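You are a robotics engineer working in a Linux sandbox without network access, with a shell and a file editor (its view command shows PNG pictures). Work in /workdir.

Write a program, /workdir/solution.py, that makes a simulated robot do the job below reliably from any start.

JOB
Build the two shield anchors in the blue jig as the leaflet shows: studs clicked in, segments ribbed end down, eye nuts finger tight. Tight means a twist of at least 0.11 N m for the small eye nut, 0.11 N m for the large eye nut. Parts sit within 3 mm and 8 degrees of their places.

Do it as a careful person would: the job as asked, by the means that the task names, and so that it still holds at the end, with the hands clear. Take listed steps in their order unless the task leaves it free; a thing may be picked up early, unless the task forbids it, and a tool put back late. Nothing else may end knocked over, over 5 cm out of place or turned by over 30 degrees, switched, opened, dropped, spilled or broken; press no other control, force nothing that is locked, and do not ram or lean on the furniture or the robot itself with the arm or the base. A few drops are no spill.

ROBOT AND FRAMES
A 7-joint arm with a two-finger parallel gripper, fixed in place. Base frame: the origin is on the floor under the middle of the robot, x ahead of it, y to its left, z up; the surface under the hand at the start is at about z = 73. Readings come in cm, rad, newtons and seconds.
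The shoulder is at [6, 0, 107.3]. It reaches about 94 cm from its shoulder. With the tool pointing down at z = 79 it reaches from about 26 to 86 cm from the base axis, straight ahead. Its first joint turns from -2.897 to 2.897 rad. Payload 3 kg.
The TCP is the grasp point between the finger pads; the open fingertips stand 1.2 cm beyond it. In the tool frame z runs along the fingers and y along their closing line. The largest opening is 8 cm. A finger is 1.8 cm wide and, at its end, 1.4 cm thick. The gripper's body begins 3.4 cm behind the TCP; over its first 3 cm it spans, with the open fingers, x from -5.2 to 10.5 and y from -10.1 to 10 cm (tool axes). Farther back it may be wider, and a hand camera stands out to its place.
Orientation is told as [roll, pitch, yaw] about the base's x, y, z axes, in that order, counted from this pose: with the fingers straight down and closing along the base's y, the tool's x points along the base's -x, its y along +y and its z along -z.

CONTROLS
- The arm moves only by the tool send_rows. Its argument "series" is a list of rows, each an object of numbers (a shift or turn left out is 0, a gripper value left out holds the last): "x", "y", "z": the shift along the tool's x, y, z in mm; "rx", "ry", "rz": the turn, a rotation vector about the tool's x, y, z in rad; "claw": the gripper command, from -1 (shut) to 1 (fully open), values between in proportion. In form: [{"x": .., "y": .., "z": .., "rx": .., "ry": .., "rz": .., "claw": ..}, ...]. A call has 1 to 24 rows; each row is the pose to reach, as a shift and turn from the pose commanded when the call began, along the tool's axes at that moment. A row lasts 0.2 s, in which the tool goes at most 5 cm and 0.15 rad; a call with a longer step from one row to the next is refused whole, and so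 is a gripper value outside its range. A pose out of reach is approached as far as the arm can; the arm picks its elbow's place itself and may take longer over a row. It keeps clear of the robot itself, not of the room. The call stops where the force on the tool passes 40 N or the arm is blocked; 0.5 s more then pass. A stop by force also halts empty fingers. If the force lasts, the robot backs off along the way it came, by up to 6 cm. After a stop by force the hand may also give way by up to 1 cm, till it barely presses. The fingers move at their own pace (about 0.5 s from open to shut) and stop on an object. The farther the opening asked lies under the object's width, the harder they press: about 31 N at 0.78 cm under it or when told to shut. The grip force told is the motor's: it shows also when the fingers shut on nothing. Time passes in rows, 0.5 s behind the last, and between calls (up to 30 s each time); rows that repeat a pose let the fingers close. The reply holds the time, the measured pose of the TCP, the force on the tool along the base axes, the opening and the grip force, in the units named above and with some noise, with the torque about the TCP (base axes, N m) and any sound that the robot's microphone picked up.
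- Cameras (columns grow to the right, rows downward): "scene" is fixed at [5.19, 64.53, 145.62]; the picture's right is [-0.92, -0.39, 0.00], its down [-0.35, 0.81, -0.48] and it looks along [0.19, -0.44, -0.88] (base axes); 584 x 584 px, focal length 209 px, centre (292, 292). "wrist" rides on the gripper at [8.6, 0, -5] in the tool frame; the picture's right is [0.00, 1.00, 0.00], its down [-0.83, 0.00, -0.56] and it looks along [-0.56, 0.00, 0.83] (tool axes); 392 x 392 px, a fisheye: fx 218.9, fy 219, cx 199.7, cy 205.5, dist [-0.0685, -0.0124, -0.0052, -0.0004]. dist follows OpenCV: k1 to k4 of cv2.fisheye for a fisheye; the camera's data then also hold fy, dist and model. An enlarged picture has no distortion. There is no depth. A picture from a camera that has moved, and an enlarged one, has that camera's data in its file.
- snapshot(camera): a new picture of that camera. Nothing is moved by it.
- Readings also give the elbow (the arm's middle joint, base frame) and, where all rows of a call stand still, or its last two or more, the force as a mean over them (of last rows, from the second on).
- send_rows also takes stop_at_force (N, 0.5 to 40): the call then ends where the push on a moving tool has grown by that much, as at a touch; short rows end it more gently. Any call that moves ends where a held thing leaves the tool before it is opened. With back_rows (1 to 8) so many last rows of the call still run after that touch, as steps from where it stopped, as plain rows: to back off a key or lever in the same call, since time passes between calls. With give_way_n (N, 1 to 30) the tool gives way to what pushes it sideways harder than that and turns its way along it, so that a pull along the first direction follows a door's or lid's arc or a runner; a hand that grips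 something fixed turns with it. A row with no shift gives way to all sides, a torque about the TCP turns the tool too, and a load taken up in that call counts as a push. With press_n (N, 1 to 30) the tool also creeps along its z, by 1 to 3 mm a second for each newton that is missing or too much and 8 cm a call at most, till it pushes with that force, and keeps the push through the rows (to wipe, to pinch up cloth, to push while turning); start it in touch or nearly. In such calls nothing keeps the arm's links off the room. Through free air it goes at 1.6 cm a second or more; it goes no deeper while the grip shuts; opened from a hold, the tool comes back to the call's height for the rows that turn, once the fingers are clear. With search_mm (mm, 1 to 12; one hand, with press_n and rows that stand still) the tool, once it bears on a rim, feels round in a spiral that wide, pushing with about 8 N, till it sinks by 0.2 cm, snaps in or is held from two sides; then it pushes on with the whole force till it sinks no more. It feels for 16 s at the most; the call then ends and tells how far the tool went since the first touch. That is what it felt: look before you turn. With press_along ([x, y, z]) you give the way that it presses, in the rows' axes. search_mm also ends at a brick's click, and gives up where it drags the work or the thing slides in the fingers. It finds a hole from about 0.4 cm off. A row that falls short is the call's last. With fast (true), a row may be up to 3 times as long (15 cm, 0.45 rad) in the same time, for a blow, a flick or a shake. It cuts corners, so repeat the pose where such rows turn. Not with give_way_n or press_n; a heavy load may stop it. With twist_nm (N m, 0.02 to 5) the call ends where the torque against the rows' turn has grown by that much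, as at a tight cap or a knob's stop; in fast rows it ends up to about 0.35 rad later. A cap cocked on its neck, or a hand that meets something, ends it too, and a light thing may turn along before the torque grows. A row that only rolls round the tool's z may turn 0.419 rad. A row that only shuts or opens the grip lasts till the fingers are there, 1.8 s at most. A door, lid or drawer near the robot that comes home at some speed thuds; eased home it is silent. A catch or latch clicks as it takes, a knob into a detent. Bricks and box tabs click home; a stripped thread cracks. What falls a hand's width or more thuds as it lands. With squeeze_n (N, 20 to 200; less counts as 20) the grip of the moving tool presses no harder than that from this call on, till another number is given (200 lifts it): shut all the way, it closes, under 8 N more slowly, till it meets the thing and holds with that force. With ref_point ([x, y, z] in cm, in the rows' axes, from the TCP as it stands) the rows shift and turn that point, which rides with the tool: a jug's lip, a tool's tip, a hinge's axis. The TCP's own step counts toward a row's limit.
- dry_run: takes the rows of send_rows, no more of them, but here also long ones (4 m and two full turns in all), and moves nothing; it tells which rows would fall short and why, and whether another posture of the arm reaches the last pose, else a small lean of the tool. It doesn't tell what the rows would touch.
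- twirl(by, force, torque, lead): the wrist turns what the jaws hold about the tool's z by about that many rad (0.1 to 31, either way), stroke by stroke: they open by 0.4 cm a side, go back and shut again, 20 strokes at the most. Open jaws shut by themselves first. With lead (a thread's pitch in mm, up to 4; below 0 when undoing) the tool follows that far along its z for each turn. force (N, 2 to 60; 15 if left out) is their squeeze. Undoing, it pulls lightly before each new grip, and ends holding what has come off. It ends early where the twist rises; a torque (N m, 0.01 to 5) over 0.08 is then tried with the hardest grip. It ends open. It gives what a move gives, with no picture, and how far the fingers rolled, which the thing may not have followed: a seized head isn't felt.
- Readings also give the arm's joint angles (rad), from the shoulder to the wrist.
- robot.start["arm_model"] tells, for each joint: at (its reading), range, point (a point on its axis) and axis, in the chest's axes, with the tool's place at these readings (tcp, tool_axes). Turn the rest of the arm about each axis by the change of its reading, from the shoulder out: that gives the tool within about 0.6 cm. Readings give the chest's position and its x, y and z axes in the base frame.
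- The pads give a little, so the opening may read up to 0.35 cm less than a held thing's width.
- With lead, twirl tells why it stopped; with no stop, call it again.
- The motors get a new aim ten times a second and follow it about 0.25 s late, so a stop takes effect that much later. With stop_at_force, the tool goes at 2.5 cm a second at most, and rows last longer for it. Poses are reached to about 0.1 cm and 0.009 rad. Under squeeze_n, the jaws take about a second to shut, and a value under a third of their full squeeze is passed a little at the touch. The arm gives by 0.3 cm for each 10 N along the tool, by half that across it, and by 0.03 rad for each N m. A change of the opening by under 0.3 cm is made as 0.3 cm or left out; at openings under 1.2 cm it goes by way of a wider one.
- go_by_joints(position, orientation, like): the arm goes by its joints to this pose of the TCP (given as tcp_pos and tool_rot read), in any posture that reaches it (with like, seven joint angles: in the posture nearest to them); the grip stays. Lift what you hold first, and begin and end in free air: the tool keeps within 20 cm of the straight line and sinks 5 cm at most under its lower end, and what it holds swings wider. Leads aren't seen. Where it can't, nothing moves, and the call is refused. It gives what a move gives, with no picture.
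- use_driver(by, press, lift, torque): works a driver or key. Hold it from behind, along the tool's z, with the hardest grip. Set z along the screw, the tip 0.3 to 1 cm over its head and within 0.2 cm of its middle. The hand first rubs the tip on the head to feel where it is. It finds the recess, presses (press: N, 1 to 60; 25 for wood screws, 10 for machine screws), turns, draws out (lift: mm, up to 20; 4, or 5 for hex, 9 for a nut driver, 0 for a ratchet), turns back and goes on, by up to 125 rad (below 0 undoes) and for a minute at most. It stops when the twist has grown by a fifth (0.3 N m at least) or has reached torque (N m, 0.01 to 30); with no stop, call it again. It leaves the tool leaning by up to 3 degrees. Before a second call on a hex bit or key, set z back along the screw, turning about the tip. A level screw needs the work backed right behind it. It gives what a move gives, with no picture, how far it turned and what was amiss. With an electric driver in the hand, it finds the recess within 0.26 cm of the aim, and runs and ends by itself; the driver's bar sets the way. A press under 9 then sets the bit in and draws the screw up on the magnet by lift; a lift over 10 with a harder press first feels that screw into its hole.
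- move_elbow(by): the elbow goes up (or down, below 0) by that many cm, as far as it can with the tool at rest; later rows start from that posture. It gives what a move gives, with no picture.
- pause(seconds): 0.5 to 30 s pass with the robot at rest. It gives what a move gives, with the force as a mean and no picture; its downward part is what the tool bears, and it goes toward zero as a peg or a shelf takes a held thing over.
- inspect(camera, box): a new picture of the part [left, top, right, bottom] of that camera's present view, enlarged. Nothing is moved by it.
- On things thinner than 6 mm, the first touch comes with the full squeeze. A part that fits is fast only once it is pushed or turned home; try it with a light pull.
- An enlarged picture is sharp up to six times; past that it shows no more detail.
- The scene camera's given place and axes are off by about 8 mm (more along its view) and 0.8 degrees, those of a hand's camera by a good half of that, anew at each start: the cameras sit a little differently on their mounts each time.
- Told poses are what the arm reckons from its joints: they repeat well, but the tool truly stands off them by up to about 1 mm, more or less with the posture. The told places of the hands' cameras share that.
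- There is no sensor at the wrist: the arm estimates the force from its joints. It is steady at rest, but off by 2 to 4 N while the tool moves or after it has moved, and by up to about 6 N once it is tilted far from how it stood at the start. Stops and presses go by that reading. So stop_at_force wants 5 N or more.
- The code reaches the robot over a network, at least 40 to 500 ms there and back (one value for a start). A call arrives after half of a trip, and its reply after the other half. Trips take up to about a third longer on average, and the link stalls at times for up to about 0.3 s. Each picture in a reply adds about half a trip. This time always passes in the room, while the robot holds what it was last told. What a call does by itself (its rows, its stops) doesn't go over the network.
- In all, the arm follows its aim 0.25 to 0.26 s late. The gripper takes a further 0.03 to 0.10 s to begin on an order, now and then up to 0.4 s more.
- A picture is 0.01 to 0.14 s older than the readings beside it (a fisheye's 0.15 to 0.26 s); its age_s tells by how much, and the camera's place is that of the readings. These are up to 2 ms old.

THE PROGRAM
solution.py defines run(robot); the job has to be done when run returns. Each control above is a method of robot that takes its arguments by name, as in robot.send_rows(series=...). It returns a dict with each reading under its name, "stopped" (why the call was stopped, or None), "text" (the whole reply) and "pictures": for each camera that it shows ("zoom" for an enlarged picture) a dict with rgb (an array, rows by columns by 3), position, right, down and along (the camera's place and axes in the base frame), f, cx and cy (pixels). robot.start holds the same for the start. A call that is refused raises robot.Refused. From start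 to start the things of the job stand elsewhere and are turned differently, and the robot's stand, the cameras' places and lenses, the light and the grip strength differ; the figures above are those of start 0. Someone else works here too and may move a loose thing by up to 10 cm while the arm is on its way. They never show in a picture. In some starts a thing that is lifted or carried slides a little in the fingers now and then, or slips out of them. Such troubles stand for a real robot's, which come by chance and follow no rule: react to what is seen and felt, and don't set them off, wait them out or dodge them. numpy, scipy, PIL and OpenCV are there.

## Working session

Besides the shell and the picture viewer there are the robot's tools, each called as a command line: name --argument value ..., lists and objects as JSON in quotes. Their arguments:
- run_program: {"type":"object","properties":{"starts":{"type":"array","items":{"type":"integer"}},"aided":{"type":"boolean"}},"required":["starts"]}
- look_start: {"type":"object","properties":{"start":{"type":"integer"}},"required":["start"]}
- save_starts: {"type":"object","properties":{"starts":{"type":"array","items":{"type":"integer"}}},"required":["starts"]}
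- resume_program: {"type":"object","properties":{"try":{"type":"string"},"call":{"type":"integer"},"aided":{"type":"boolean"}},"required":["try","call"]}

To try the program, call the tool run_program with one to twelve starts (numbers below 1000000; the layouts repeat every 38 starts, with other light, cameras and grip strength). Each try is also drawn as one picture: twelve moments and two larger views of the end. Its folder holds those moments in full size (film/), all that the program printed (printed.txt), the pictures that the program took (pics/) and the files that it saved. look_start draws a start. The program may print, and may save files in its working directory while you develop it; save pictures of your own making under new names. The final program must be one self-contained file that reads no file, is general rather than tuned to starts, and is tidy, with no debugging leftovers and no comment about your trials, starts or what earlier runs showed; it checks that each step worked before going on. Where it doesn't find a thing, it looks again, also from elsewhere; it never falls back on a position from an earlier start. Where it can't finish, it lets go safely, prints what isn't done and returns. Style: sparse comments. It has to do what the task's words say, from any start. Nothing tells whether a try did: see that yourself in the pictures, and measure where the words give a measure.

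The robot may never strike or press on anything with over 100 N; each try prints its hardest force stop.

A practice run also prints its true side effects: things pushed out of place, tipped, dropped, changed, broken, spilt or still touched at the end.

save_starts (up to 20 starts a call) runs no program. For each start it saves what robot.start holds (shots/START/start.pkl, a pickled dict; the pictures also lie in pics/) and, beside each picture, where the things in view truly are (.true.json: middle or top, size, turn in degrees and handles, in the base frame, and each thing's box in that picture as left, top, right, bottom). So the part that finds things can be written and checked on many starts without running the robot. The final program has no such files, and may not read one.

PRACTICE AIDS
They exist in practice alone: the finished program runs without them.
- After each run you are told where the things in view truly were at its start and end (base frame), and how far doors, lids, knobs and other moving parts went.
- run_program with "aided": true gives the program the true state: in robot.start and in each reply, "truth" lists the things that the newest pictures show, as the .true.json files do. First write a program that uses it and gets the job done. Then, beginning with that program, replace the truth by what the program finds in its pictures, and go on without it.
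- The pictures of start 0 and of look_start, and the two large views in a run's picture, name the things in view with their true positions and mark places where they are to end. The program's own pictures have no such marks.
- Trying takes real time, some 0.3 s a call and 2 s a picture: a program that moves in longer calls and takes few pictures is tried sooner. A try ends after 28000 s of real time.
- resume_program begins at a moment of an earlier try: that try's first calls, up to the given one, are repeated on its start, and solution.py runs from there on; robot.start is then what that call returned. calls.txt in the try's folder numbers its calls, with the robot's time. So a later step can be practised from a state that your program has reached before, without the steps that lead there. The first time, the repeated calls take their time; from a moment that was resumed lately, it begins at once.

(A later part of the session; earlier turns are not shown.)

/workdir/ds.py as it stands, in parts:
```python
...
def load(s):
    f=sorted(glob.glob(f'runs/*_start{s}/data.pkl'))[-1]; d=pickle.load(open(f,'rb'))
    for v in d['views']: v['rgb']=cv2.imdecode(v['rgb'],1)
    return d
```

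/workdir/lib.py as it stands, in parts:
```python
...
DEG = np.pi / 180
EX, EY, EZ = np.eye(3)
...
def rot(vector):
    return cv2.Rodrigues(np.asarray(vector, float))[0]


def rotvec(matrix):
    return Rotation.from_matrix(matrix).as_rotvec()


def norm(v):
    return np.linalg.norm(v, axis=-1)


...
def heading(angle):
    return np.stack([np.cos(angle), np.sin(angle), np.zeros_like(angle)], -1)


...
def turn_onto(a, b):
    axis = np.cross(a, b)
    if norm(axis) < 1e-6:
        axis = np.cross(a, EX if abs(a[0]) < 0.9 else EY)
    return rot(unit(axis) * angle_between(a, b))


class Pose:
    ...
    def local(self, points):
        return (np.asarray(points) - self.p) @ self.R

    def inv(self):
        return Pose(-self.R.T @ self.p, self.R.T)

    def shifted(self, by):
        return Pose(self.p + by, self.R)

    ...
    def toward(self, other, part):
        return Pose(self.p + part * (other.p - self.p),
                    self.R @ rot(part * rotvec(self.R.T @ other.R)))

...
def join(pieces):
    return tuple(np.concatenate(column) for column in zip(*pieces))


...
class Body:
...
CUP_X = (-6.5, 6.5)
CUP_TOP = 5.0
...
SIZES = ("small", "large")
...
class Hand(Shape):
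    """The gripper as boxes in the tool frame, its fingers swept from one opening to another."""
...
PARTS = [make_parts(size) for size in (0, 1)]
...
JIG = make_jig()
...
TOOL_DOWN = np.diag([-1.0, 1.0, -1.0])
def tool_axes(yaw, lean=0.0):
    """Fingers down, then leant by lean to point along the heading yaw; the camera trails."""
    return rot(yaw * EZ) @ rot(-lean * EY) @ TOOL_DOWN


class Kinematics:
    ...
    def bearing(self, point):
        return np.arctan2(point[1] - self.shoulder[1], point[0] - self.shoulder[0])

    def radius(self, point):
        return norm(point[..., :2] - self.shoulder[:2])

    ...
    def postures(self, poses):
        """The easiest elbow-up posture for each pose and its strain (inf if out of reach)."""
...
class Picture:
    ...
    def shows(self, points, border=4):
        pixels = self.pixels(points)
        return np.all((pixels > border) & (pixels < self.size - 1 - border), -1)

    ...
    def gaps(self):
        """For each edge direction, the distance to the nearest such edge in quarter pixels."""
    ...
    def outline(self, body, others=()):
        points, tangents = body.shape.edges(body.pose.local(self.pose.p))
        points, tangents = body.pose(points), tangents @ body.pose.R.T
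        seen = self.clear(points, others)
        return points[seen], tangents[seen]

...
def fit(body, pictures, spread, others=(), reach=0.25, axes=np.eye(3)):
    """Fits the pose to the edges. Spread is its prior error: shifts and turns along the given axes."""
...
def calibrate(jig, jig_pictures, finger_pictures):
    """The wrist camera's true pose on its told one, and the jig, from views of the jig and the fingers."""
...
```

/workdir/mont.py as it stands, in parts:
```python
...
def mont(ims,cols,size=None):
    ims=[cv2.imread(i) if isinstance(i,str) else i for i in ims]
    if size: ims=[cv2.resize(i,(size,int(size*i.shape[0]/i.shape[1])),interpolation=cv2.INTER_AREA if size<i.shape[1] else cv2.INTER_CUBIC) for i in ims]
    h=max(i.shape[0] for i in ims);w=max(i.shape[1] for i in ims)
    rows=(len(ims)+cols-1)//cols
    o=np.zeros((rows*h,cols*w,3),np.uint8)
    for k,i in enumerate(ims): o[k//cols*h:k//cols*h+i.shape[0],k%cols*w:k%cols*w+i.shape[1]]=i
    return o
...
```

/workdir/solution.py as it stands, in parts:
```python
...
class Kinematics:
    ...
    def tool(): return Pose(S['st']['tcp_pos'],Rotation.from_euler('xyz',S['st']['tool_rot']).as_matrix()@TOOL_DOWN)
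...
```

```bash
cd /workdir && cat src/x1.py t1.py ds.py survey.py build.sh mont.py
```

```text
import pickle,time
CAM=Pose([8.6,.1,-5.03],np.array([[0,1,0],[-.8266,0,-.5629],[-.5629,0,.8266]]).T)
def pix(d,P,pose=None):
    pose=pose or Pose(d['position'],np.array([d['right'],d['down'],d['along']]).T)
    X=pose.local(P)
    if 'dist' in d:
        th=np.arctan2(norm(X[...,:2]),X[...,2]); th=np.minimum(th,1.4)
        u=unit(X[...,:2])*(th*(1+sum(k*th**(2*i+2) for i,k in enumerate(d['dist']))))[...,None]
    else: u=X[...,:2]/np.maximum(X[...,2:],1e-3)
    return u*d['f']+[d['cx']-.5,d['cy']-.5]
def coarse_jig(pics,kin):
    c=.5; xs=np.arange(-40,100,c); ys=np.arange(-90,90,c); X,Y=np.meshgrid(xs,ys); P=np.dstack([X,Y,0*X+74.5]); best=(-9,)
    for d in pics:
        im=cv2.remap(d['rgb'].astype('f4'),pix(d,P).astype('f4'),None,cv2.INTER_LINEAR)+4
        blue=np.clip((np.log(im[...,2]/im[...,0])-.25)*4,0,1).astype('f4')
        u,v=np.meshgrid(*[np.arange(-15,15.1,c)]*2)
        for yaw in np.arange(0,180,5)*DEG:
            a=abs(u*np.cos(yaw)+v*np.sin(yaw));b=abs(-u*np.sin(yaw)+v*np.cos(yaw))
            inn=(a<10.5)&(b<3.8); out=(a<13.5)&(b<6.8)&~inn
            s=cv2.filter2D(blue,-1,inn/inn.sum()-out/out.sum())*(abs(kin.radius(P)-58)<28)
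            i=np.unravel_index(s.argmax(),s.shape)
            if s[i]>best[0]: best=(s[i],P[i],yaw,P[blue>.5])
    s,p,yaw,Q=best
    Q=Q[np.all(abs(Pose(p,rot(yaw*EZ)).local(Q))<[18,7,9],1)]
    c,wh,a=cv2.minAreaRect(Q[:,:2].astype('f4')); p=np.array([*c,73]); yaw=(a+90*(wh[0]<wh[1]))*DEG
    if np.sin(kin.bearing(p)-yaw)<0: yaw-=np.pi
    return Pose([*p[:2],73],rot(yaw*EZ)),s,yaw
def run(robot):
    t0=time.time()
    kin=Kinematics(robot.start); S={'st':robot.start}; out=[]; lens=robot.start['pictures']['wrist']
    def tool(): return Pose(S['st']['tcp_pos'],Rotation.from_euler('xyz',S['st']['tool_rot']).as_matrix()@TOOL_DOWN)
    def keep(tag,r):
        p=dict(list(r['pictures'].values())[0]); p['tag']=tag; t=tool(); p['tcp']=(t.p,t.R); p['q']=S['st']['joint angles']; p['w']=S['st']['gripper_width']; out.append(p); return p
    log=[]
    def go(poses):
        q,c=kin.postures(poses); k=np.argmin(c+.25*np.arange(len(c)))
        if not np.isfinite(c[k]): return False
        x=poses[k]; t1=S['st']['t']
        try: S['st']=robot.go_by_joints(position=x.p.tolist(),orientation=Rotation.from_matrix(x.R@TOOL_DOWN).as_euler('xyz').tolist(),like=q[k].tolist())
        except robot.Refused as e: print('refused',e); return False
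        log.append((S['st']['t']-t1,tool().p-x.p,rotvec(tool().R@x.R.T),np.array(S['st']['joint angles'])-q[k],q[k],S['st']['stopped']))
        return True
    def zoom(tag,P):
        u=pix(lens,np.array(P),tool()@CAM); lo=np.maximum(u.min(0),0);hi=np.minimum(u.max(0),392)
        try: p=keep(tag,robot.inspect(camera='wrist',box=[*map(float,lo),*map(float,hi)])); p['box']=(lo,hi); return p
        except robot.Refused as e: print('refused',e,lo,hi)
    def ball(c,r): return np.array(c)+r*np.r_[np.eye(3),-np.eye(3)]@(tool()@CAM).R.T
    def vp(tg,d,yaw,lean,off=0):
        R=tool_axes(yaw,lean); return Pose(tg-R@(CAM.p+CAM.R@rot(-off*EX)@EZ*d),R)
    J,s,yaw=coarse_jig(robot.start['pictures'].values(),kin)
    b=kin.bearing(J.p)
    go([vp(J([0,0,3]),36,b,l*DEG) for l in(-15,-5,5)])
    J,s2,yaw=coarse_jig([zoom('jig0',ball(J([0,0,2]),16))],kin)
    print('jig',J.p,round(yaw/DEG),round(s,2),round(s2,2))
    for w in (8,3):
        S['st']=robot.send_rows(series=[{'claw':w/4-1}])
        for sg in(-1,1): zoom('fing',ball(tool()([0,sg*(w/2+.5),0]),1.8))
    S['st']=robot.send_rows(series=[{'claw':1}])
    for dy,l,d,off in((0,-25,24,0),(0,15,26,-10),(70,-10,24,0),(-70,-10,24,0),(150,-25,26,0),(0,0,18,0)):
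        if go([vp(J([0,0,5]),d,b+dy*DEG,(l+e)*DEG,off*DEG) for e in (0,10,20)]):
            for sg in(-1,1): zoom('cal',ball(J([sg*7.5,0,2.5]),5.5))
    for vx in(-30,-10,10,30):
        c=J([vx,-8,42]); a=kin.bearing(c); c[:2]=kin.shoulder[:2]+heading(a)[:2]*np.clip(kin.radius(c),35,60)
        R=tool_axes(a,-10*DEG)
        if go([Pose(c-R@CAM.p,R)]):
            keep('fish',robot.snapshot(camera='wrist'))
            for tx in (-37.5,-12.5,12.5,37.5):
                if abs(tx-vx)<30:
                    for ty in(-14,14): zoom('survey',J([[tx+i*14,ty+j*15,2] for i,j in((1,0),(-1,0),(0,1),(0,-1))]))
    truth=robot.start['truth']
    if go([vp(J([0,25,15]),50,yaw+np.pi/2,25*DEG)]):
        zoom('leaf',ball(J([0,25,15]),28)); keep('fishleaf',robot.snapshot(camera='wrist'))
    r=robot.snapshot(camera='scene')
    for p in out: p['rgb']=cv2.imencode('.png',p['rgb'])[1]
    pickle.dump(dict(views=out,truth=truth,truth2=r['truth'],J=(J.p,J.R),log=log),open('data.pkl','wb'))
    print('real',round(time.time()-t0))
from lib import *
from ds import load
from mont import mont
import time,pickle,sys
np.set_printoptions(precision=3,suppress=True,linewidth=200)
def draw(p,bodies,edges=False,others=(),z=1):
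    im=cv2.resize(p.rgb[...,::-1].copy(),None,fx=z,fy=z,interpolation=cv2.INTER_CUBIC)
    if edges: im[p.gaps.min(0)==0]=(255,0,0)
    for b in bodies:
        P,T=p.outline(b,[o for o in others if o is not b])
        for u in np.round((p.pixels(P[p.shows(P)])+.5)*z-.5).astype(int): im[u[1],u[0]]=(0,255,0)
    return im[::-1,::-1].copy()
def cal(d):
    vs=d['views']; ms=[Pose(*v['tcp']).inv()@Picture(v).told for v in vs]
    M=Pose(np.mean([m.p for m in ms],0),Rotation.from_matrix([m.R for m in ms]).mean().as_matrix())
    jp=[Picture(v) for v in vs if v['tag']=='cal']; fp=[]
    for v in vs:
        if v['tag']=='fing':
            p=Picture(v); p.fingers=Body(Hand(30),p.told@M.inv()); fp.append((p,v['w']))
    m,j=calibrate(Body(JIG,Pose(*d['J'])),jp,fp); return m,j,jp,fp,M
if __name__=='__main__':
  ims=[]
  for s in (0,1,2,8):
    t=time.time(); m,j,jp,fp,M=cal(load(s)); sl,sc=DEBUG['cal']
    print(s,m.p,rotvec(m.R),j.pose.p,rotvec(j.pose.R)/DEG,j.score,round(time.time()-t,1)); print(norm(sl),np.array(sc)); print(sl[-4:]@fp[0][0].fingers.pose.R)
    ims+=[draw(jp[2],[j],1)]+[draw(p,[Body(FingerEdges(w),p.fingers.pose)]) for p,w in fp[:3]]
  cv2.imwrite('tmp/a.png',mont(ims,4))
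import glob,pickle,cv2
def load(s):
    f=sorted(glob.glob(f'runs/*_start{s}/data.pkl'))[-1]; d=pickle.load(open(f,'rb'))
    for v in d['views']: v['rgb']=cv2.imdecode(v['rgb'],1)
    return d
import json,pickle,numpy as np
ab={'shield segment':'seg','spring band':'band','shield ferrule':'fer','shield washer':'wash','cone stud':'stud','eye nut':'nut','shield parts board':'board'}
def things(s):
    out={}
    for c in('scene','wrist'):
        for t in json.load(open(f'shots/{s}/pics/000_{c}.true.json'))['things']:
            out[(t['name'],tuple(t.get('centre',[0])))]=t
    return list(out.values())
if __name__=='__main__':
  for s in range(38):
    d=pickle.load(open(f'shots/{s}/start.pkl','rb'))
    T=things(s)
    print(s,len(T),'tcp',d['tcp_pos'],d['tool_rot'],'cam',d['pictures']['scene']['position'],d['pictures']['scene']['f'],d['chest position'])
    if s<5:
      for t in T:
        print('   ',t['name'],t['centre'],t['size'],t['yaw'],t['tilt'],t['foot_top_z'])
#!/bin/bash
cat src/[a-w]_*.py > lib.py; echo "DEBUG={}" >> lib.py
import sys,cv2,numpy as np
def mont(ims,cols,size=None):
    ims=[cv2.imread(i) if isinstance(i,str) else i for i in ims]
    if size: ims=[cv2.resize(i,(size,int(size*i.shape[0]/i.shape[1])),interpolation=cv2.INTER_AREA if size<i.shape[1] else cv2.INTER_CUBIC) for i in ims]
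    h=max(i.shape[0] for i in ims);w=max(i.shape[1] for i in ims)
    rows=(len(ims)+cols-1)//cols
    o=np.zeros((rows*h,cols*w,3),np.uint8)
    for k,i in enumerate(ims): o[k//cols*h:k//cols*h+i.shape[0],k%cols*w:k%cols*w+i.shape[1]]=i
    return o
if __name__=='__main__':
    cv2.imwrite(sys.argv[1],mont(sys.argv[4:],int(sys.argv[2]),int(sys.argv[3])))
```

View /workdir/start0/pics/000_scene.png

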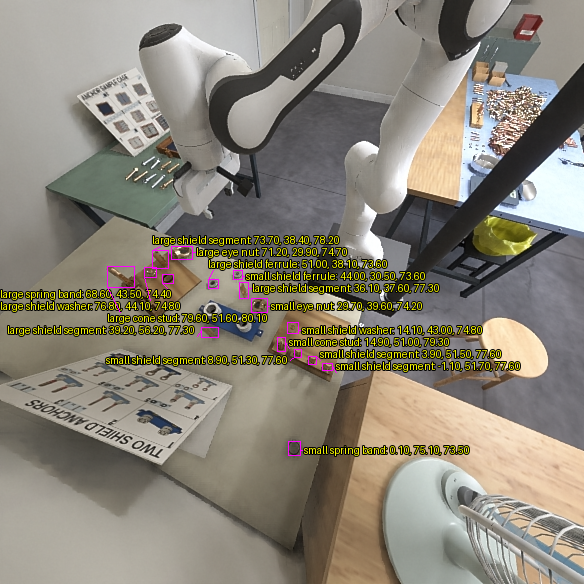

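```bash
cd /workdir && python -c "
from ds import load; from mont import mont; import cv2
d=load(1)
v=[x['rgb'][::-1,::-1,::-1] for x in d['views'] if x['tag'] in('leaf','fishleaf','fish')]
cv2.imwrite('tmp/a.png',mont(v,3,500))
for t in d['truth'] if isinstance(d['truth'],list) else d['truth']['things']: print(t)
"; ls runs runs/00[1-4]*/pics | head -60
```

```text
{'name': 'small shield segment', 'centre': [33.7, 67.1, 77.6], 'size': [2.6, 1.0, 7.4], 'yaw': -42.0, 'tilt': 0, 'foot_top_z': [73.9, 81.3]}
{'name': 'small shield segment', 'centre': [37.4, 63.8, 77.6], 'size': [2.6, 1.0, 7.4], 'yaw': -42.0, 'tilt': 0, 'foot_top_z': [73.9, 81.3]}
{'name': 'small shield segment', 'centre': [41.1, 60.4, 77.6], 'size': [2.6, 1.0, 7.4], 'yaw': -42.0, 'tilt': 0, 'foot_top_z': [73.9, 81.3]}
{'name': 'small spring band', 'centre': [21.5, 42.5, 73.5], 'size': [3.3, 3.3, 1.0], 'yaw': 40.0, 'tilt': 0, 'foot_top_z': [73.0, 74.0]}
{'name': 'small shield ferrule', 'centre': [36.8, 43.8, 74.5], 'size': [3.2, 3.2, 1.2], 'yaw': 50.0, 'tilt': 0, 'foot_top_z': [73.9, 75.1]}
{'name': 'small shield washer', 'centre': [39.8, 50.7, 74.8], 'size': [4.0, 4.0, 0.3], 'yaw': -42.0, 'tilt': 0, 'foot_top_z': [74.7, 75.0]}
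{'name': 'large shield segment', 'centre': [62.4, 37.2, 77.3], 'size': [3.1, 1.2, 8.6], 'yaw': -64.0, 'tilt': 0, 'foot_top_z': [73.0, 81.6]}
{'name': 'large shield segment', 'centre': [66.8, 12.7, 78.2], 'size': [3.1, 1.2, 8.6], 'yaw': -23.0, 'tilt': 0, 'foot_top_z': [73.9, 82.5]}
{'name': 'large shield segment', 'centre': [72.2, 13.4, 78.2], 'size': [3.1, 1.2, 8.6], 'yaw': -29.0, 'tilt': 0, 'foot_top_z': [73.9, 82.5]}
{'name': 'large spring band', 'centre': [46.3, 14.7, 73.5], 'size': [3.9, 3.9, 1.0], 'yaw': -170.0, 'tilt': 0, 'foot_top_z': [73.0, 74.0]}
{'name': 'large shield ferrule', 'centre': [48.3, 22.7, 73.6], 'size': [3.8, 3.8, 1.2], 'yaw': 40.0, 'tilt': 0, 'foot_top_z': [73.0, 74.2]}
{'name': 'large shield washer', 'centre': [73.1, 3.6, 74.8], 'size': [4.6, 4.6, 0.3], 'yaw': -29.0, 'tilt': 0, 'foot_top_z': [74.7, 75.0]}
{'name': 'small cone stud', 'centre': [45.5, 56.4, 79.3], 'size': [2.4, 2.4, 10.8], 'yaw': -42.0, 'tilt': 0, 'foot_top_z': [73.9, 84.7]}
{'name': 'small eye nut', 'centre': [42.9, 29.1, 74.2], 'size': [6.3, 3.5, 6.0], 'yaw': 138.0, 'tilt': 106, 'foot_top_z': [71.7, 76.7]}
{'name': 'large cone stud', 'centre': [77.4, 10.4, 80.1], 'size': [3.0, 3.0, 12.3], 'yaw': -29.0, 'tilt': 0, 'foot_top_z': [73.9, 86.2]}
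{'name': 'large eye nut', 'centre': [66.5, -6.5, 75.0], 'size': [7.8, 4.4, 7.5], 'yaw': 29.0, 'tilt': 113, 'foot_top_z': [70.8, 79.3]}
runs:
003_start0
004_start0
005_start0
006_start0
007_start0
007_start1
007_start2
007_start8

runs/003_start0/pics:
000_scene.json
000_scene.png
000_wrist.json
000_wrist.png
001_zoom.json
001_zoom.png
002_zoom.json
002_zoom.png
003_zoom.json
003_zoom.png
004_zoom.json
004_zoom.png
005_zoom.json
005_zoom.png
006_zoom.json
006_zoom.png
007_zoom.json
007_zoom.png
008_zoom.json
008_zoom.png

runs/004_start0/pics:
000_scene.json
000_scene.png
000_wrist.json
000_wrist.png
002_wrist.json
002_wrist.png
005_zoom.json
005_zoom.png
007_zoom.json
007_zoom.png
009_zoom.json
009_zoom.png
012_zoom.json
012_zoom.png
014_zoom.json
014_zoom.png
016_zoom.json
016_zoom.png
019_wrist.json
019_wrist.png
```

View /workdir/tmp/a.png

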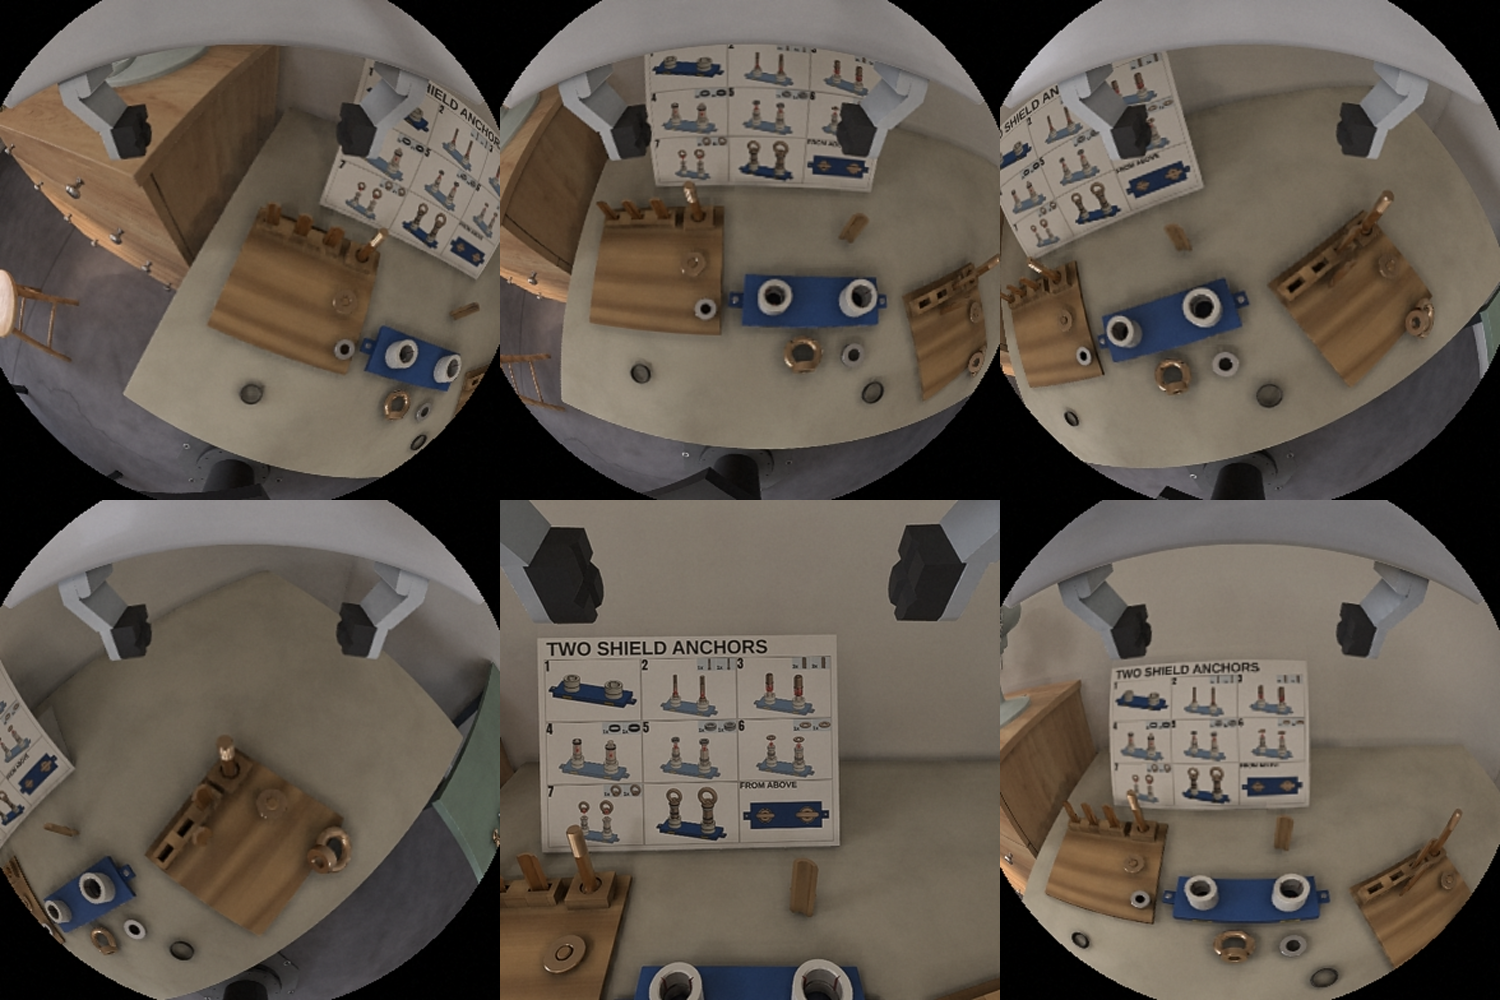

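```bash
cd /workdir && cat > src/e_arm.py <<'EOF'


# ---------------------------------------------------------------- the robot

class Arm:
    def __init__(self, robot):
        self.robot, self.kin = robot, Kinematics(robot.start)
        self.read(robot.start)
        self.lens = Picture(robot.start["pictures"]["wrist"])
        self.told_mount, self.looks = self.tool.inv() @ self.lens.told, 1
        self.mount = Pose()

    def read(self, reply):
        self.reply = reply
        self.tool = Pose(reply["tcp_pos"], Rotation.from_euler("xyz", reply["tool_rot"]).as_matrix() @ TOOL_DOWN)
        self.q = np.array(reply["joint angles"])
        self.opening = reply["gripper_width"]
        self.force = np.array(reply["wrist_force"])
        return reply

    @property
    def camera(self):
        return self.told_mount @ self.mount

    def rows(self, poses, opening=None, **options):
        series = []
        for pose in poses:
            step = self.tool.inv() @ pose
            series.append(dict(zip(("x", "y", "z", "rx", "ry", "rz"), map(float, [*10 * step.p, *rotvec(step.R)]))))
            if opening is not None:
                series[-1]["claw"] = float(np.clip(opening / 4 - 1, -1, 1))
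        return self.read(self.robot.send_rows(series=series, **options))

    def move(self, goal, speed=15.0, **options):
        """Goes in a straight line; false if something stopped the tool."""
        while True:
            turn = norm(rotvec(goal.R @ self.tool.R.T))
            count = int(max(norm(goal.p - self.tool.p) / (0.2 * speed), turn / 0.13)) + 1
            reply = self.rows([self.tool.toward(goal, (k + 1) / count) for k in range(min(count, 24))], **options)
            if reply["stopped"] or "out of reach" in reply["text"]:
                return False
            if count <= 24:
                return True

    def settle(self, goal, **options):
        for _ in range(3):
            if norm(goal.p - self.tool.p) < 0.03 and norm(rotvec(goal.R @ self.tool.R.T)) < 0.003:
                break
            self.move(goal, 5, **options)

    def grip(self, opening, **options):
        return self.rows([self.tool], opening, **options)

    def swing(self, goal, q):
        angles = Rotation.from_matrix(goal.R @ TOOL_DOWN).as_euler("xyz")
        reply = self.robot.go_by_joints(position=goal.p.tolist(), orientation=angles.tolist(), like=q.tolist())
        return not self.read(reply)["stopped"]

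    def viewpoint(self, target, distance, R, above=0.0):
        """The tool pose with axes R whose camera sees the target that angle above its middle."""
        return Pose(target - R @ self.camera(distance * rot(above * EX) @ EZ), R)

    def look(self, centre, radius):
        self.lens.pose = self.tool @ self.camera
        across = turn_onto(EZ, centre - self.lens.pose.p)
        pixels = self.lens.pixels(centre + radius * heading(np.arange(8) * np.pi / 4) @ across.T)
        middle = np.clip((pixels.min(0) + pixels.max(0)) / 2, 35, self.lens.size - 35)
        half = np.clip(np.ptp(pixels, axis=0).max() / 2, 33, min(*middle, *self.lens.size - middle))
        reply = self.robot.inspect(camera="wrist", box=[*map(float, middle - half), *map(float, middle + half)])
        picture = Picture(reply["pictures"]["zoom"], self.mount)
        self.looks += 1
        self.told_mount = self.told_mount.toward(self.tool.inv() @ picture.told, 1 / self.looks)
        picture.fingers = Body(Hand(self.opening), picture.told @ self.told_mount.inv())
        return picture
EOF
cat > src/xdev.py <<'EOF'

# ---- development harness
import pickle,time,os,sys
np.set_printoptions(precision=3,suppress=True,linewidth=200)
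DEBUG={'n':0,'truth':None,'k':0}
def log(*a):
    with open('log.txt','a') as f: print(f"[{DEBUG['n']}]",*a,file=f)
class Dev:
    def __init__(s,robot):
        s.r=robot; s.start=robot.start; s.Refused=robot.Refused; DEBUG['truth']=robot.start.get('truth')
    def __getattr__(s,name):
        def f(**a):
            DEBUG['n']+=1
            r=getattr(s.r,name)(**a)
            if r.get('truth'): DEBUG['truth']=r['truth']
            if name not in('inspect','snapshot'):
                with open('texts.txt','a') as o:
                    b={k:v for k,v in a.items() if k!='series'}
                    if 'series' in a: b['rows']=len(a['series']); b['last']={k:round(v,3) for k,v in a['series'][-1].items()}
                    print('#',DEBUG['n'],name,b,'\n'+r['text'],file=o)
            return r
        return f
def draw(p,bodies,edges=False,others=(),z=1,text=''):
    im=cv2.resize(p.rgb[...,::-1].copy(),None,fx=z,fy=z,interpolation=cv2.INTER_CUBIC)
    if edges: im[p.gaps.min(0)==0]=(255,0,0)
    for b in bodies:
        P,T=p.outline(b,[o for o in others if o is not b])
        for u in np.round((p.pixels(P[p.shows(P)])+.5)*z-.5).astype(int): im[u[1],u[0]]=(0,255,0)
    im=im[::-1,::-1].copy(); cv2.putText(im,text,(3,14),0,.45,(0,255,255),1); return im
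def dump(tag,p,bodies,others=()):
    os.makedirs('d',exist_ok=True); DEBUG['k']+=1
    cv2.imwrite(f"d/{DEBUG['n']:04d}_{DEBUG['k']:03d}_{tag}.png",draw(p,bodies,others=others,text=f"{DEBUG['n']} {tag} "+' '.join('%.2f'%b.score for b in bodies[:3])))
KINDS={'shield segment':'segment','spring band':'band','shield ferrule':'ferrule','shield washer':'washer','cone stud':'stud','eye nut':'eye nut'}
def truth_bodies(T):
    out=[]
    for t in T:
        sz,_,k=t['name'].partition(' ')
        if k not in KINDS: continue
        s=PARTS[SIZES.index(sz)][KINDS[k]]
        R=rot(t['yaw']*DEG*EZ)@rot(t['tilt']*DEG*EX)
        if s.kind=='segment': R=R@rot(np.pi/2*EZ)
        out.append(Body(s,Pose(np.array(t['centre'])-R@s.middle,R)))
    return out
def brief(r):
    skip=('t:','tcp_pos','tool_rot','wrist_force','moment','gripper_width','grip_force','joint','elbow','chest')
    return f"p{np.array(r['tcp_pos'])} F{np.round(r['wrist_force'],1)} M{np.round(r['moment'],2)} w{r['gripper_width']} g{r['grip_force']} | "+' / '.join(l for l in r['text'].split('\n') if l and not l.startswith(skip))
EOF
cat > src/x2.py <<'EOF'
def coarse_jig(pics,kin):
    c=.5; xs=np.arange(-40,100,c); ys=np.arange(-90,90,c); X,Y=np.meshgrid(xs,ys); P=np.dstack([X,Y,0*X+74.5]); best=(-9,)
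    for d in pics:
        im=cv2.remap(d.rgb.astype('f4'),d.pixels(P).astype('f4'),None,cv2.INTER_LINEAR)+4
        blue=np.clip((np.log(im[...,2]/im[...,0])-.25)*4,0,1).astype('f4')
        u,v=np.meshgrid(*[np.arange(-15,15.1,c)]*2)
        for yaw in np.arange(0,180,5)*DEG:
            a=abs(u*np.cos(yaw)+v*np.sin(yaw));b=abs(-u*np.sin(yaw)+v*np.cos(yaw))
            inn=(a<10.5)&(b<3.8); out=(a<13.5)&(b<6.8)&~inn
            s=cv2.filter2D(blue,-1,inn/inn.sum()-out/out.sum())*(abs(kin.radius(P)-58)<28)
            i=np.unravel_index(s.argmax(),s.shape)
            if s[i]>best[0]: best=(s[i],P[i],yaw,P[blue>.5])
    s,p,yaw,Q=best
    Q=Q[np.all(abs(Pose(p,rot(yaw*EZ)).local(Q))<[18,7,9],1)]
    c,wh,a=cv2.minAreaRect(Q[:,:2].astype('f4')); p=np.array([*c,73]); yaw=(a+90*(wh[0]<wh[1]))*DEG
    if np.sin(kin.bearing(p)-yaw)<0: yaw-=np.pi
    return Pose([*p[:2],73],rot(yaw*EZ))
class X:
    def __init__(s,robot,state=None):
        robot=Dev(robot)
        if state:
            d=pickle.load(open(state,'rb')); robot.start={**d['start'],**{k:v for k,v in robot.start.items() if k!='pictures'}}
        s.a=a=Arm(robot); s.robot=robot
        if state:
            a.mount=Pose(*d['mount']); a.told_mount=Pose(*d['tm']); a.looks=50; s.jig=Body(JIG,Pose(*d['jig'])); DEBUG['n']=d['n']; s.v=d['v']
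        else: s.v={}; s.cal()
    def save(s,name):
        a=s.a; a.read(s.robot.pause(seconds=.5)); t=lambda x:(x.p,x.R)
        pickle.dump(dict(start=s.robot.start,mount=t(a.mount),tm=t(a.told_mount),jig=t(s.jig.pose),n=DEBUG['n'],v=s.v),open(name+'.pkl','wb')); print('saved',name,DEBUG['n'])
    def go(s,poses):
        q,c=s.a.kin.postures(poses); k=np.argmin(c+.25*np.arange(len(c)))
        return np.isfinite(c[k]) and s.a.swing(poses[k],q[k])
    def cal(s):
        a=s.a
        J=coarse_jig([Picture(p) for p in s.robot.start['pictures'].values()],a.kin); b=a.kin.bearing(J.p)
        s.go([a.viewpoint(J([0,0,3]),36,tool_axes(b,l*DEG)) for l in(-15,-5,5)])
        J=coarse_jig([a.look(J([0,0,2]),16)],a.kin); fp=[];jp=[]
        for w in (3,8):
            a.grip(w)
            for sg in(-1,1): fp.append((a.look(a.tool([0,sg*(w/2+.5),0]),1.8),a.opening))
        for dy,l,d,off in((0,-25,24,0),(0,15,26,10),(70,-10,24,0),(-70,-10,24,0),(150,-25,26,0),(0,0,18,0)):
            if s.go([a.viewpoint(J([0,0,5]),d,tool_axes(b+dy*DEG,(l+e)*DEG),off*DEG) for e in (0,10,20)]):
                for sg in(-1,1): jp.append(a.look(J([sg*7.5,0,2.5]),5.5))
        for p,w in fp: p.fingers.pose=p.told@a.told_mount.inv()
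        a.mount,s.jig=calibrate(Body(JIG,J),jp,fp); print('jig',s.jig.pose.p,s.jig.score)
    def truth(s,name=None,near=None):
        T=s.robot.snapshot(camera='scene')['truth']
        T=[t for t in T if name is None or all(w in t['name'] for w in name.split())]
        if near is not None: T.sort(key=lambda t:norm(np.array(t['centre'])-near))
        return T
    def tell(s,name,near=None):
        t=s.truth(name,s.a.tool.p if near is None else near)[:1]
        for t in t: print('  truth',t['name'],s.jig.pose.local(t['centre']).round(2),t['yaw'],t['tilt'],t['foot_top_z'])
    def up(s,z=104):
        a=s.a
        if a.tool.p[2]<z-.5: a.move(Pose([*a.tool.p[:2],z],a.tool.R))
    def over(s,pose,z=104):
        s.up(z); assert s.go([Pose([*pose.p[:2],max(z,pose.p[2])],pose.R)])
    def pick(s,body,grasp,w,spread,squeeze=200,others=()):
        a=s.a; g=grasp(body); s.over(g); pics=[]
        for h in (12,3.5):
            a.move(grasp(body).shifted(h*EZ),opening=8); pics.append(a.look(body.middle,body.shape.reach+.5))
            b0=body; body=fit(body,pics,spread,others)
        for p in pics: dump('pick',p,[body],others)
        print('pick',body.shape.name,body.middle,round(body.score,2))
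        g=grasp(body); a.move(g.shifted(3*EZ),opening=w); a.move(g,6); a.settle(g)
        print(' ',brief(a.grip(0,squeeze_n=squeeze))); held=a.tool.inv()@body.pose
        a.move(a.tool.shifted(3*EZ),4); print(' ',brief(a.reply)); s.up()
        return s.inhand(body.shape,held)
    def inhand(s,shape,held,others=()):
        a=s.a; b=Body(shape,a.tool@held); p=a.look(b.middle,shape.reach+.3); T=p.fingers.pose; b=Body(shape,T@held)
        f=fit(b,[p],[.05,.08,.03,.015,.015,.03],others,axes=T.R); dump('held',p,[f],others); h=T.inv()@f.pose
        print('  inhand',h(shape.middle),'d',h(shape.middle)-held(shape.middle),rotvec(h.R@held.R.T),round(f.score,2)); return h
EOF
cat > src/y.py <<'EOF'
def run(robot):
    x=X(robot); a=x.a; x.save('cal')
    for size in (0,1):
        b=truth_bodies(x.truth(SIZES[size]+' stud'))[0]; S=b.shape
        held=x.pick(b,lambda b:Pose(b.pose([0,0,S.height-1.6]),tool_axes(a.kin.bearing(b.middle))),3.5,[.2,.2,.1,.02,.02,.001])
        seat=x.jig.pose([CUP_X[size],0,CUP_TOP]); R=tool_axes(a.kin.bearing(seat)); R=turn_onto(R@held.z,EZ)@R
        g=Pose(seat+.5*EZ-R@held.p,R); x.over(g); a.move(g); a.settle(g)
        p=a.look(seat,3.5); dump('above',p,[x.jig,Body(S,a.tool@held)])
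        a.move(g.shifted(-6*EZ),2.5,stop_at_force=6); print(brief(a.reply),(a.tool@held).p[2]); x.tell('stud')
        a.rows([a.tool]*10,press_n=30); print(brief(a.reply),(a.tool@held).p[2]); x.tell('stud')
        a.grip(4); x.up(95); x.tell('stud')
    x.save('studs')
EOF
cat > mk.sh <<'EOF'
#!/bin/bash
cat src/[a-w]_*.py src/xdev.py > lib.py; cat lib.py src/x2.py src/y.py > solution.py; python -m py_compile solution.py
EOF
chmod +x mk.sh; ./mk.sh
```

```text
(no output)
```

run_program --starts '[1]' --aided true

```text
start 1: the program ran to its end; ended at 93 s after 86 calls; force stops 0; side effects: none; picture: runs/008_start1/film.png
truly, at the start (base frame, cm): small shield segment middle [33.7, 67.1, 77.6], turned -42.0 degrees; small shield segment middle [37.4, 63.8, 77.6], turned -42.0 degrees; small shield segment middle [41.1, 60.4, 77.6], turned -42.0 degrees; small spring band middle [21.5, 42.5, 73.5], turned 40.0 degrees; small shield ferrule middle [36.8, 43.8, 74.5], turned 50.0 degrees; small shield washer middle [39.8, 50.7, 74.8], turned -42.0 degrees; large shield segment middle [62.4, 37.2, 77.3], turned -64.0 degrees; large shield segment middle [66.8, 12.7, 78.2], turned -23.0 degrees; large shield segment middle [72.2, 13.4, 78.2], turned -29.0 degrees; large spring band middle [46.3, 14.7, 73.5], turned -170.0 degrees; large shield ferrule middle [48.3, 22.7, 73.6], turned 40.0 degrees; large shield washer middle [73.1, 3.6, 74.8], turned -29.0 degrees; small cone stud middle [45.5, 56.4, 79.3], turned -42.0 degrees; small eye nut middle [42.9, 29.1, 74.2], turned 138.0 degrees; large cone stud middle [77.4, 10.4, 80.1], turned -29.0 degrees; large eye nut middle [66.5, -6.5, 75.0], turned 29.0 degrees
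truly, at the end (base frame, cm): small shield segment middle [33.7, 67.1, 77.6], turned -42.0 degrees; small shield segment middle [37.4, 63.8, 77.6], turned -42.0 degrees; small shield segment middle [41.1, 60.4, 77.6], turned -42.0 degrees; small spring band middle [21.5, 42.5, 73.5], turned 40.0 degrees; small shield ferrule middle [36.8, 43.8, 74.5], turned 50.0 degrees; small shield washer middle [39.8, 50.7, 74.8], turned -42.0 degrees; large shield segment middle [66.4, 41.3, 73.6], turned 84.0 degrees; large shield segment middle [66.8, 12.7, 78.2], turned -23.0 degrees; large shield segment middle [72.2, 13.4, 78.2], turned -29.0 degrees; large spring band middle [46.3, 14.7, 73.5], turned -170.0 degrees; large shield ferrule middle [48.3, 22.7, 73.6], turned 40.0 degrees; large shield washer middle [73.1, 3.6, 74.8], turned -29.0 degrees; small cone stud middle [45.6, 45.5, 74.3], turned 120.0 degrees; small eye nut middle [42.9, 29.1, 74.2], turned 138.0 degrees; large cone stud middle [57.2, 34.6, 76.8], turned -50.0 degrees; large eye nut middle [66.5, -6.5, 75.0], turned 29.0 degrees
jig [49.876 33.598 72.207] 0.7067778676653521
saved cal 27
pick small stud [45.456 56.324 79.334] 0.48
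  p[45.34 56.13 83.07] F[ 0.6 -0.3  0.5] M[-0.03  0.1   0.05] w1.56 g37.9 | mean force: [0.48, -0.34, 0.6]
  p[45.29 56.1  86.05] F[ 1.  -0.3 -3.3] M[-0.1  -0.11 -0.19] w1.56 g38.0 | 
  inhand [-0.224 -0.011  3.744] d [ 0.001 -0.037  0.008] [ 0.01  -0.002  0.003] 0.37
p[45.34 38.28 87.09] F[ 3.1 -0.4 -1.4] M[ 0.07  0.23 -0.19] w1.56 g37.8 | stopped in row 2: the force on the tool changed by as much as was asked; the commanded pose now lies on the row's line, as far along as the tool got 77.93989332788654
  truth small cone stud [-6.57  0.1  11.19] -53.0 5 [77.9, 88.9]
p[45.68 38.59 86.99] F[ 3.4  0.9 28.3] M[-0.19  0.02 -0.15] w1.56 g38.4 | mean force: [2.61, 0.48, 24.21] 77.84102877447575
  truth small cone stud [-6.49  0.31 11.09] -53.0 8 [77.8, 88.9]
  truth small cone stud [-11.42   5.43   2.1 ] 120.0 96 [72.1, 76.5]
pick large stud [77.24  10.374 79.964] 0.53
  p[77.07 10.31 84.47] F[ 1.   0.4 -0.2] M[-0.16  0.12 -0.07] w1.97 g38.7 | mean force: [1.28, 0.38, -0.14]
  p[77.04 10.3  87.46] F[ 1.2  1.2 -5. ] M[-0.2   0.16 -0.14] w1.97 g38.0 | 
  inhand [-0.277  0.007  4.499] d [-0.059 -0.032 -0.005] [-0.    -0.001 -0.   ] 0.29
p[54.45 29.01 88.46] F[-0.9 -0.1 -2.1] M[-0.09 -0.04 -0.12] w1.94 g38.2 | stopped in row 2: the force on the tool changed by as much as was asked; the commanded pose now lies on the row's line, as far along as the tool got 77.80364583102117
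  truth large cone stud [ 6.52 -0.02 11.9 ] -5.0 5 [77.8, 90.5]
p[54.74 29.21 88.4 ] F[ 4.2  2.1 27.7] M[-0.38  0.15 -0.14] w1.94 g38.3 | mean force: [2.93, 1.0, 22.43] 77.74622684604786
  truth large cone stud [ 6.52  0.12 11.9 ] -4.0 6 [77.7, 90.5]
  truth large cone stud [4.49 5.86 4.6 ] -50.0 120 [72.4, 81.3]
saved studs 86
```

```bash
cd /workdir && grep -A22 '^# 1 ' runs/008_start1/texts.txt | head -24; grep -E '^#|tcp_pos|tool_rot|width' runs/008_start1/texts.txt | paste - - - - | sed -n 1,30p | cut -c1-260; head -5 runs/008_start1/calls.txt | cut -c1-200; python mont.py tmp/a.png 4 392 runs/008_start1/d/*
```

```text
# 1 go_by_joints {'position': [45.10150411044144, 30.600280757795563, 102.93313818622805], 'orientation': [-5.551115123125783e-17, 0.2617993877991498, 0.6650187929730798], 'like': [0.666122822789436, 0.041170477839566094, -0.002139666241528557, 2.087235700230565, -6.803476297161474e-05, 1.274905939681251, -0.0009197659488278453]} 
t: 2.6
tcp_pos: [45.17, 30.56, 102.91]
tool_rot: [-0.002, 0.262, 0.669]
wrist_force: [-0.6, -0.9, -0.3]
moment: [0.04, 0.06, -0.06]
gripper_width: 7.99
grip_force: 0.0
joint angles: [0.742, 0.042, -0.079, 2.086, 0.0, 1.276, -0.007]
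elbow: [13.5, 6.0, 138.49]
chest position: [0.02, 0.01, 107.3]
chest axes: [[1.0, -0.0001, 0.0], [0.0001, 1.0, 0.0], [0.0, 0.0, 1.0]]
# 3 send_rows {'rows': 1, 'last': {'x': 0.0, 'y': 0.0, 'z': 0.0, 'rx': 0.0, 'ry': 0.0, 'rz': 0.0, 'claw': -0.25}} 
t: 4.2
tcp_pos: [45.13, 30.59, 102.91]
tool_rot: [-0.003, 0.262, 0.667]
wrist_force: [-0.6, -1.3, -0.4]
mean force: [-0.55, -1.36, -0.33]
moment: [0.08, 0.04, -0.04]
gripper_width: 3.06
grip_force: 0.0
joint angles: [0.742, 0.042, -0.079, 2.087, 0.0, 1.274, -0.003]
elbow: [13.5, 6.0, 138.49]
# 1 go_by_joints {'position': [45.10150411044144, 30.600280757795563, 102.93313818622805], 'orientation': [-5.551115123125783e-17, 0.2617993877991498, 0.6650187929730798], 'like': [0.666122822789436, 0.041170477839566094, -0.002139666241528557, 2.0872357002305
# 3 send_rows {'rows': 1, 'last': {'x': 0.0, 'y': 0.0, 'z': 0.0, 'rx': 0.0, 'ry': 0.0, 'rz': 0.0, 'claw': -0.25}} 	tcp_pos: [45.13, 30.59, 102.91]	tool_rot: [-0.003, 0.262, 0.667]	gripper_width: 3.06
# 6 send_rows {'rows': 1, 'last': {'x': 0.0, 'y': 0.0, 'z': 0.0, 'rx': 0.0, 'ry': 0.0, 'rz': 0.0, 'claw': 1.0}} 	tcp_pos: [45.13, 30.59, 102.91]	tool_rot: [-0.003, 0.262, 0.667]	gripper_width: 7.99
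# 9 go_by_joints {'position': [51.28518541287854, 34.56696404106507, 93.48668211844878], 'orientation': [0.0, 0.43633231299858233, 0.6650187929730796], 'like': [0.6555465235294031, 0.4725514350406844, -0.002423791750015086, 1.721280015505578, -0.00378445912682
# 12 go_by_joints {'position': [44.46180847245729, 29.224427699985256, 95.53107594091652], 'orientation': [5.551115123125783e-17, -0.2617993877991496, 0.6650187929730798], 'like': [0.6472493730468776, -0.09424386453166016, 0.002709337904556362, 2.6097659065764
# 15 go_by_joints {'position': [50.53599281352635, 31.42597329773129, 93.46053814009102], 'orientation': [0.0, 0.17453292519943298, 1.88674926936911], 'like': [0.6509884089937829, 0.2024215838591774, 0.0016194141583943228, 2.1751774653970273, -0.22330237459360
# 18 go_by_joints {'position': [47.81316806563139, 34.58641388462188, 93.46170492509115], 'orientation': [-5.551115123125783e-17, 0.17453292519943298, -0.5567116834229509], 'like': [0.6575983333476991, 0.19811949361965797, -0.005037430448064724, 2.180351132553
# 21 go_by_joints {'position': [48.212551908273674, 33.378352532772944, 95.48331792324316], 'orientation': [0.0, 0.43633231299858233, -3.0001726362150123], 'like': [0.6512412977515003, 0.046249432427788485, -0.002606736262135869, 2.4532909281371618, -0.6932557
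# 24 go_by_joints {'position': [48.6191845900796, 32.49793673936535, 87.87633293527094], 'orientation': [0.0, 0.0, 0.6650187929730796], 'like': [0.6671256559337898, 0.2664983404654131, -0.015422737693053464, 2.274942674088327, 0.007388526593865208, 0.600114744
# 27 pause {'seconds': 0.5} 	tcp_pos: [48.62, 32.54, 87.89]	tool_rot: [-0.002, 0.002, 0.665]	gripper_width: 7.99
# 29 send_rows {'rows': 6, 'last': {'x': 0.322, 'y': -0.322, 'z': -161.099, 'rx': 0.0, 'ry': 0.0, 'rz': 0.0}} 	tcp_pos: [48.56, 32.42, 104.04]	tool_rot: [-0.002, 0.002, 0.663]	gripper_width: 7.99
# 30 go_by_joints {'position': [45.5, 56.4, 104.0], 'orientation': [0.0, 0.0, 0.9598580618274309], 'like': [0.9637570966833471, 0.46052959821539696, -0.004958042595598496, 1.5071256586458357, 0.0025202319347262876, 1.1738636545007064, -0.0014258074338530811]} 
# 31 send_rows {'rows': 3, 'last': {'x': -0.039, 'y': -0.455, 'z': 88.399, 'rx': 0.002, 'ry': -0.001, 'rz': 0.002, 'claw': 1.0}} 	tcp_pos: [45.54, 56.38, 95.22]	tool_rot: [0.001, 0.0, 0.96]	gripper_width: 7.99
# 33 send_rows {'rows': 3, 'last': {'x': 2.104, 'y': -0.558, 'z': 86.107, 'rx': 0.001, 'ry': -0.0, 'rz': 0.001, 'claw': 1.0}} 	tcp_pos: [45.51, 56.17, 86.6]	tool_rot: [0.001, 0.002, 0.96]	gripper_width: 7.99
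# 35 send_rows {'rows': 1, 'last': {'x': 1.381, 'y': 0.993, 'z': 4.737, 'rx': 0.001, 'ry': -0.002, 'rz': 0.0, 'claw': -0.125}} 	tcp_pos: [45.3, 56.09, 86.11]	tool_rot: [-0.003, 0.0, 0.96]	gripper_width: 3.5
# 36 send_rows {'rows': 3, 'last': {'x': -0.469, 'y': -0.174, 'z': 29.834, 'rx': -0.003, 'ry': 0.0, 'rz': 0.0}} 	tcp_pos: [45.37, 56.1, 83.12]	tool_rot: [-0.003, 0.0, 0.96]	gripper_width: 3.5
# 37 send_rows {'rows': 1, 'last': {'x': 0.014, 'y': 0.252, 'z': -0.067, 'rx': -0.003, 'ry': 0.0, 'rz': 0.0}} 	tcp_pos: [45.36, 56.15, 83.08]	tool_rot: [-0.003, 0.0, 0.96]	gripper_width: 3.5
# 38 send_rows {'rows': 1, 'last': {'x': 0.366, 'y': -0.117, 'z': -0.466, 'rx': -0.003, 'ry': 0.0, 'rz': 0.0}} 	tcp_pos: [45.37, 56.11, 83.19]	tool_rot: [0.009, -0.006, 0.96]	gripper_width: 3.5
# 39 send_rows {'rows': 1, 'last': {'x': 0.1, 'y': 0.19, 'z': 0.635, 'rx': 0.009, 'ry': 0.006, 'rz': 0.0}} 	tcp_pos: [45.35, 56.13, 83.05]	tool_rot: [-0.004, 0.0, 0.96]	gripper_width: 3.5
# 40 send_rows {'squeeze_n': 200, 'rows': 1, 'last': {'x': 0.0, 'y': 0.0, 'z': 0.0, 'rx': 0.0, 'ry': 0.0, 'rz': 0.0, 'claw': -1.0}} 	tcp_pos: [45.34, 56.13, 83.07]	tool_rot: [-0.002, 0.0, 0.951]	gripper_width: 1.56
# 41 send_rows {'rows': 4, 'last': {'x': 0.0, 'y': -0.06, 'z': -30.0, 'rx': 0.0, 'ry': 0.0, 'rz': 0.0}} 	tcp_pos: [45.29, 56.1, 86.05]	tool_rot: [-0.003, 0.0, 0.951]	gripper_width: 1.56
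# 42 send_rows {'rows': 6, 'last': {'x': 0.0, 'y': -0.538, 'z': -179.499, 'rx': 0.0, 'ry': 0.0, 'rz': 0.0}} 	tcp_pos: [45.3, 56.1, 104.05]	tool_rot: [-0.003, 0.002, 0.951]	gripper_width: 1.56
# 44 go_by_joints {'position': [45.27098067426577, 38.200884687874705, 104.0], 'orientation': [-0.0006471165501853449, 0.06370700704096088, 0.77130244567326], 'like': [0.7761232494571538, 0.06444329241911029, -0.004513257666887575, 2.057411318549539, -0.000282
# 45 send_rows {'rows': 6, 'last': {'x': -11.428, 'y': 0.771, 'z': 171.118, 'rx': -0.001, 'ry': -0.001, 'rz': -0.003}} 	tcp_pos: [45.31, 38.36, 87.12]	tool_rot: [-0.002, 0.063, 0.77]	gripper_width: 1.56
# 46 send_rows {'rows': 1, 'last': {'x': 1.221, 'y': -0.865, 'z': 2.684, 'rx': -0.001, 'ry': 0.001, 'rz': -0.001}} 	tcp_pos: [45.34, 38.32, 87.12]	tool_rot: [0.003, 0.061, 0.778]	gripper_width: 1.56
# 47 send_rows {'rows': 1, 'last': {'x': 1.167, 'y': -0.372, 'z': 2.675, 'rx': 0.003, 'ry': 0.003, 'rz': 0.007}} 	tcp_pos: [45.35, 38.31, 87.12]	tool_rot: [0.003, 0.061, 0.771]	gripper_width: 1.56
# 48 send_rows {'rows': 1, 'last': {'x': 1.166, 'y': -0.24, 'z': 2.676, 'rx': 0.004, 'ry': 0.003, 'rz': -0.0}} 	tcp_pos: [45.31, 38.28, 87.14]	tool_rot: [0.0, 0.056, 0.769]	gripper_width: 1.56
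# 50 send_rows {'stop_at_force': 6, 'rows': 13, 'last': {'x': -2.686, 'y': -0.297, 'z': 62.748, 'rx': 0.001, 'ry': 0.008, 'rz': -0.002}} 	tcp_pos: [45.34, 38.28, 87.09]	tool_rot: [0.005, 0.056, 0.772]	gripper_width: 1.56
# 52 send_rows {'press_n': 30, 'rows': 10, 'last': {'x': 0.0, 'y': 0.0, 'z': 0.0, 'rx': 0.0, 'ry': 0.0, 'rz': 0.0}} 	tcp_pos: [45.68, 38.59, 86.99]	tool_rot: [0.004, 0.045, 0.772]	gripper_width: 1.56
# 54 send_rows {'rows': 1, 'last': {'x': 0.0, 'y': 0.0, 'z': 0.0, 'rx': 0.0, 'ry': 0.0, 'rz': 0.0, 'claw': 0.0}} 	tcp_pos: [45.68, 38.57, 86.97]	tool_rot: [0.004, 0.045, 0.772]	gripper_width: 3.94
1 2.6 s go_by_joints
2 2.7 s inspect
3 4.2 s send_rows
4 4.4 s inspect
5 4.6 s inspect
```

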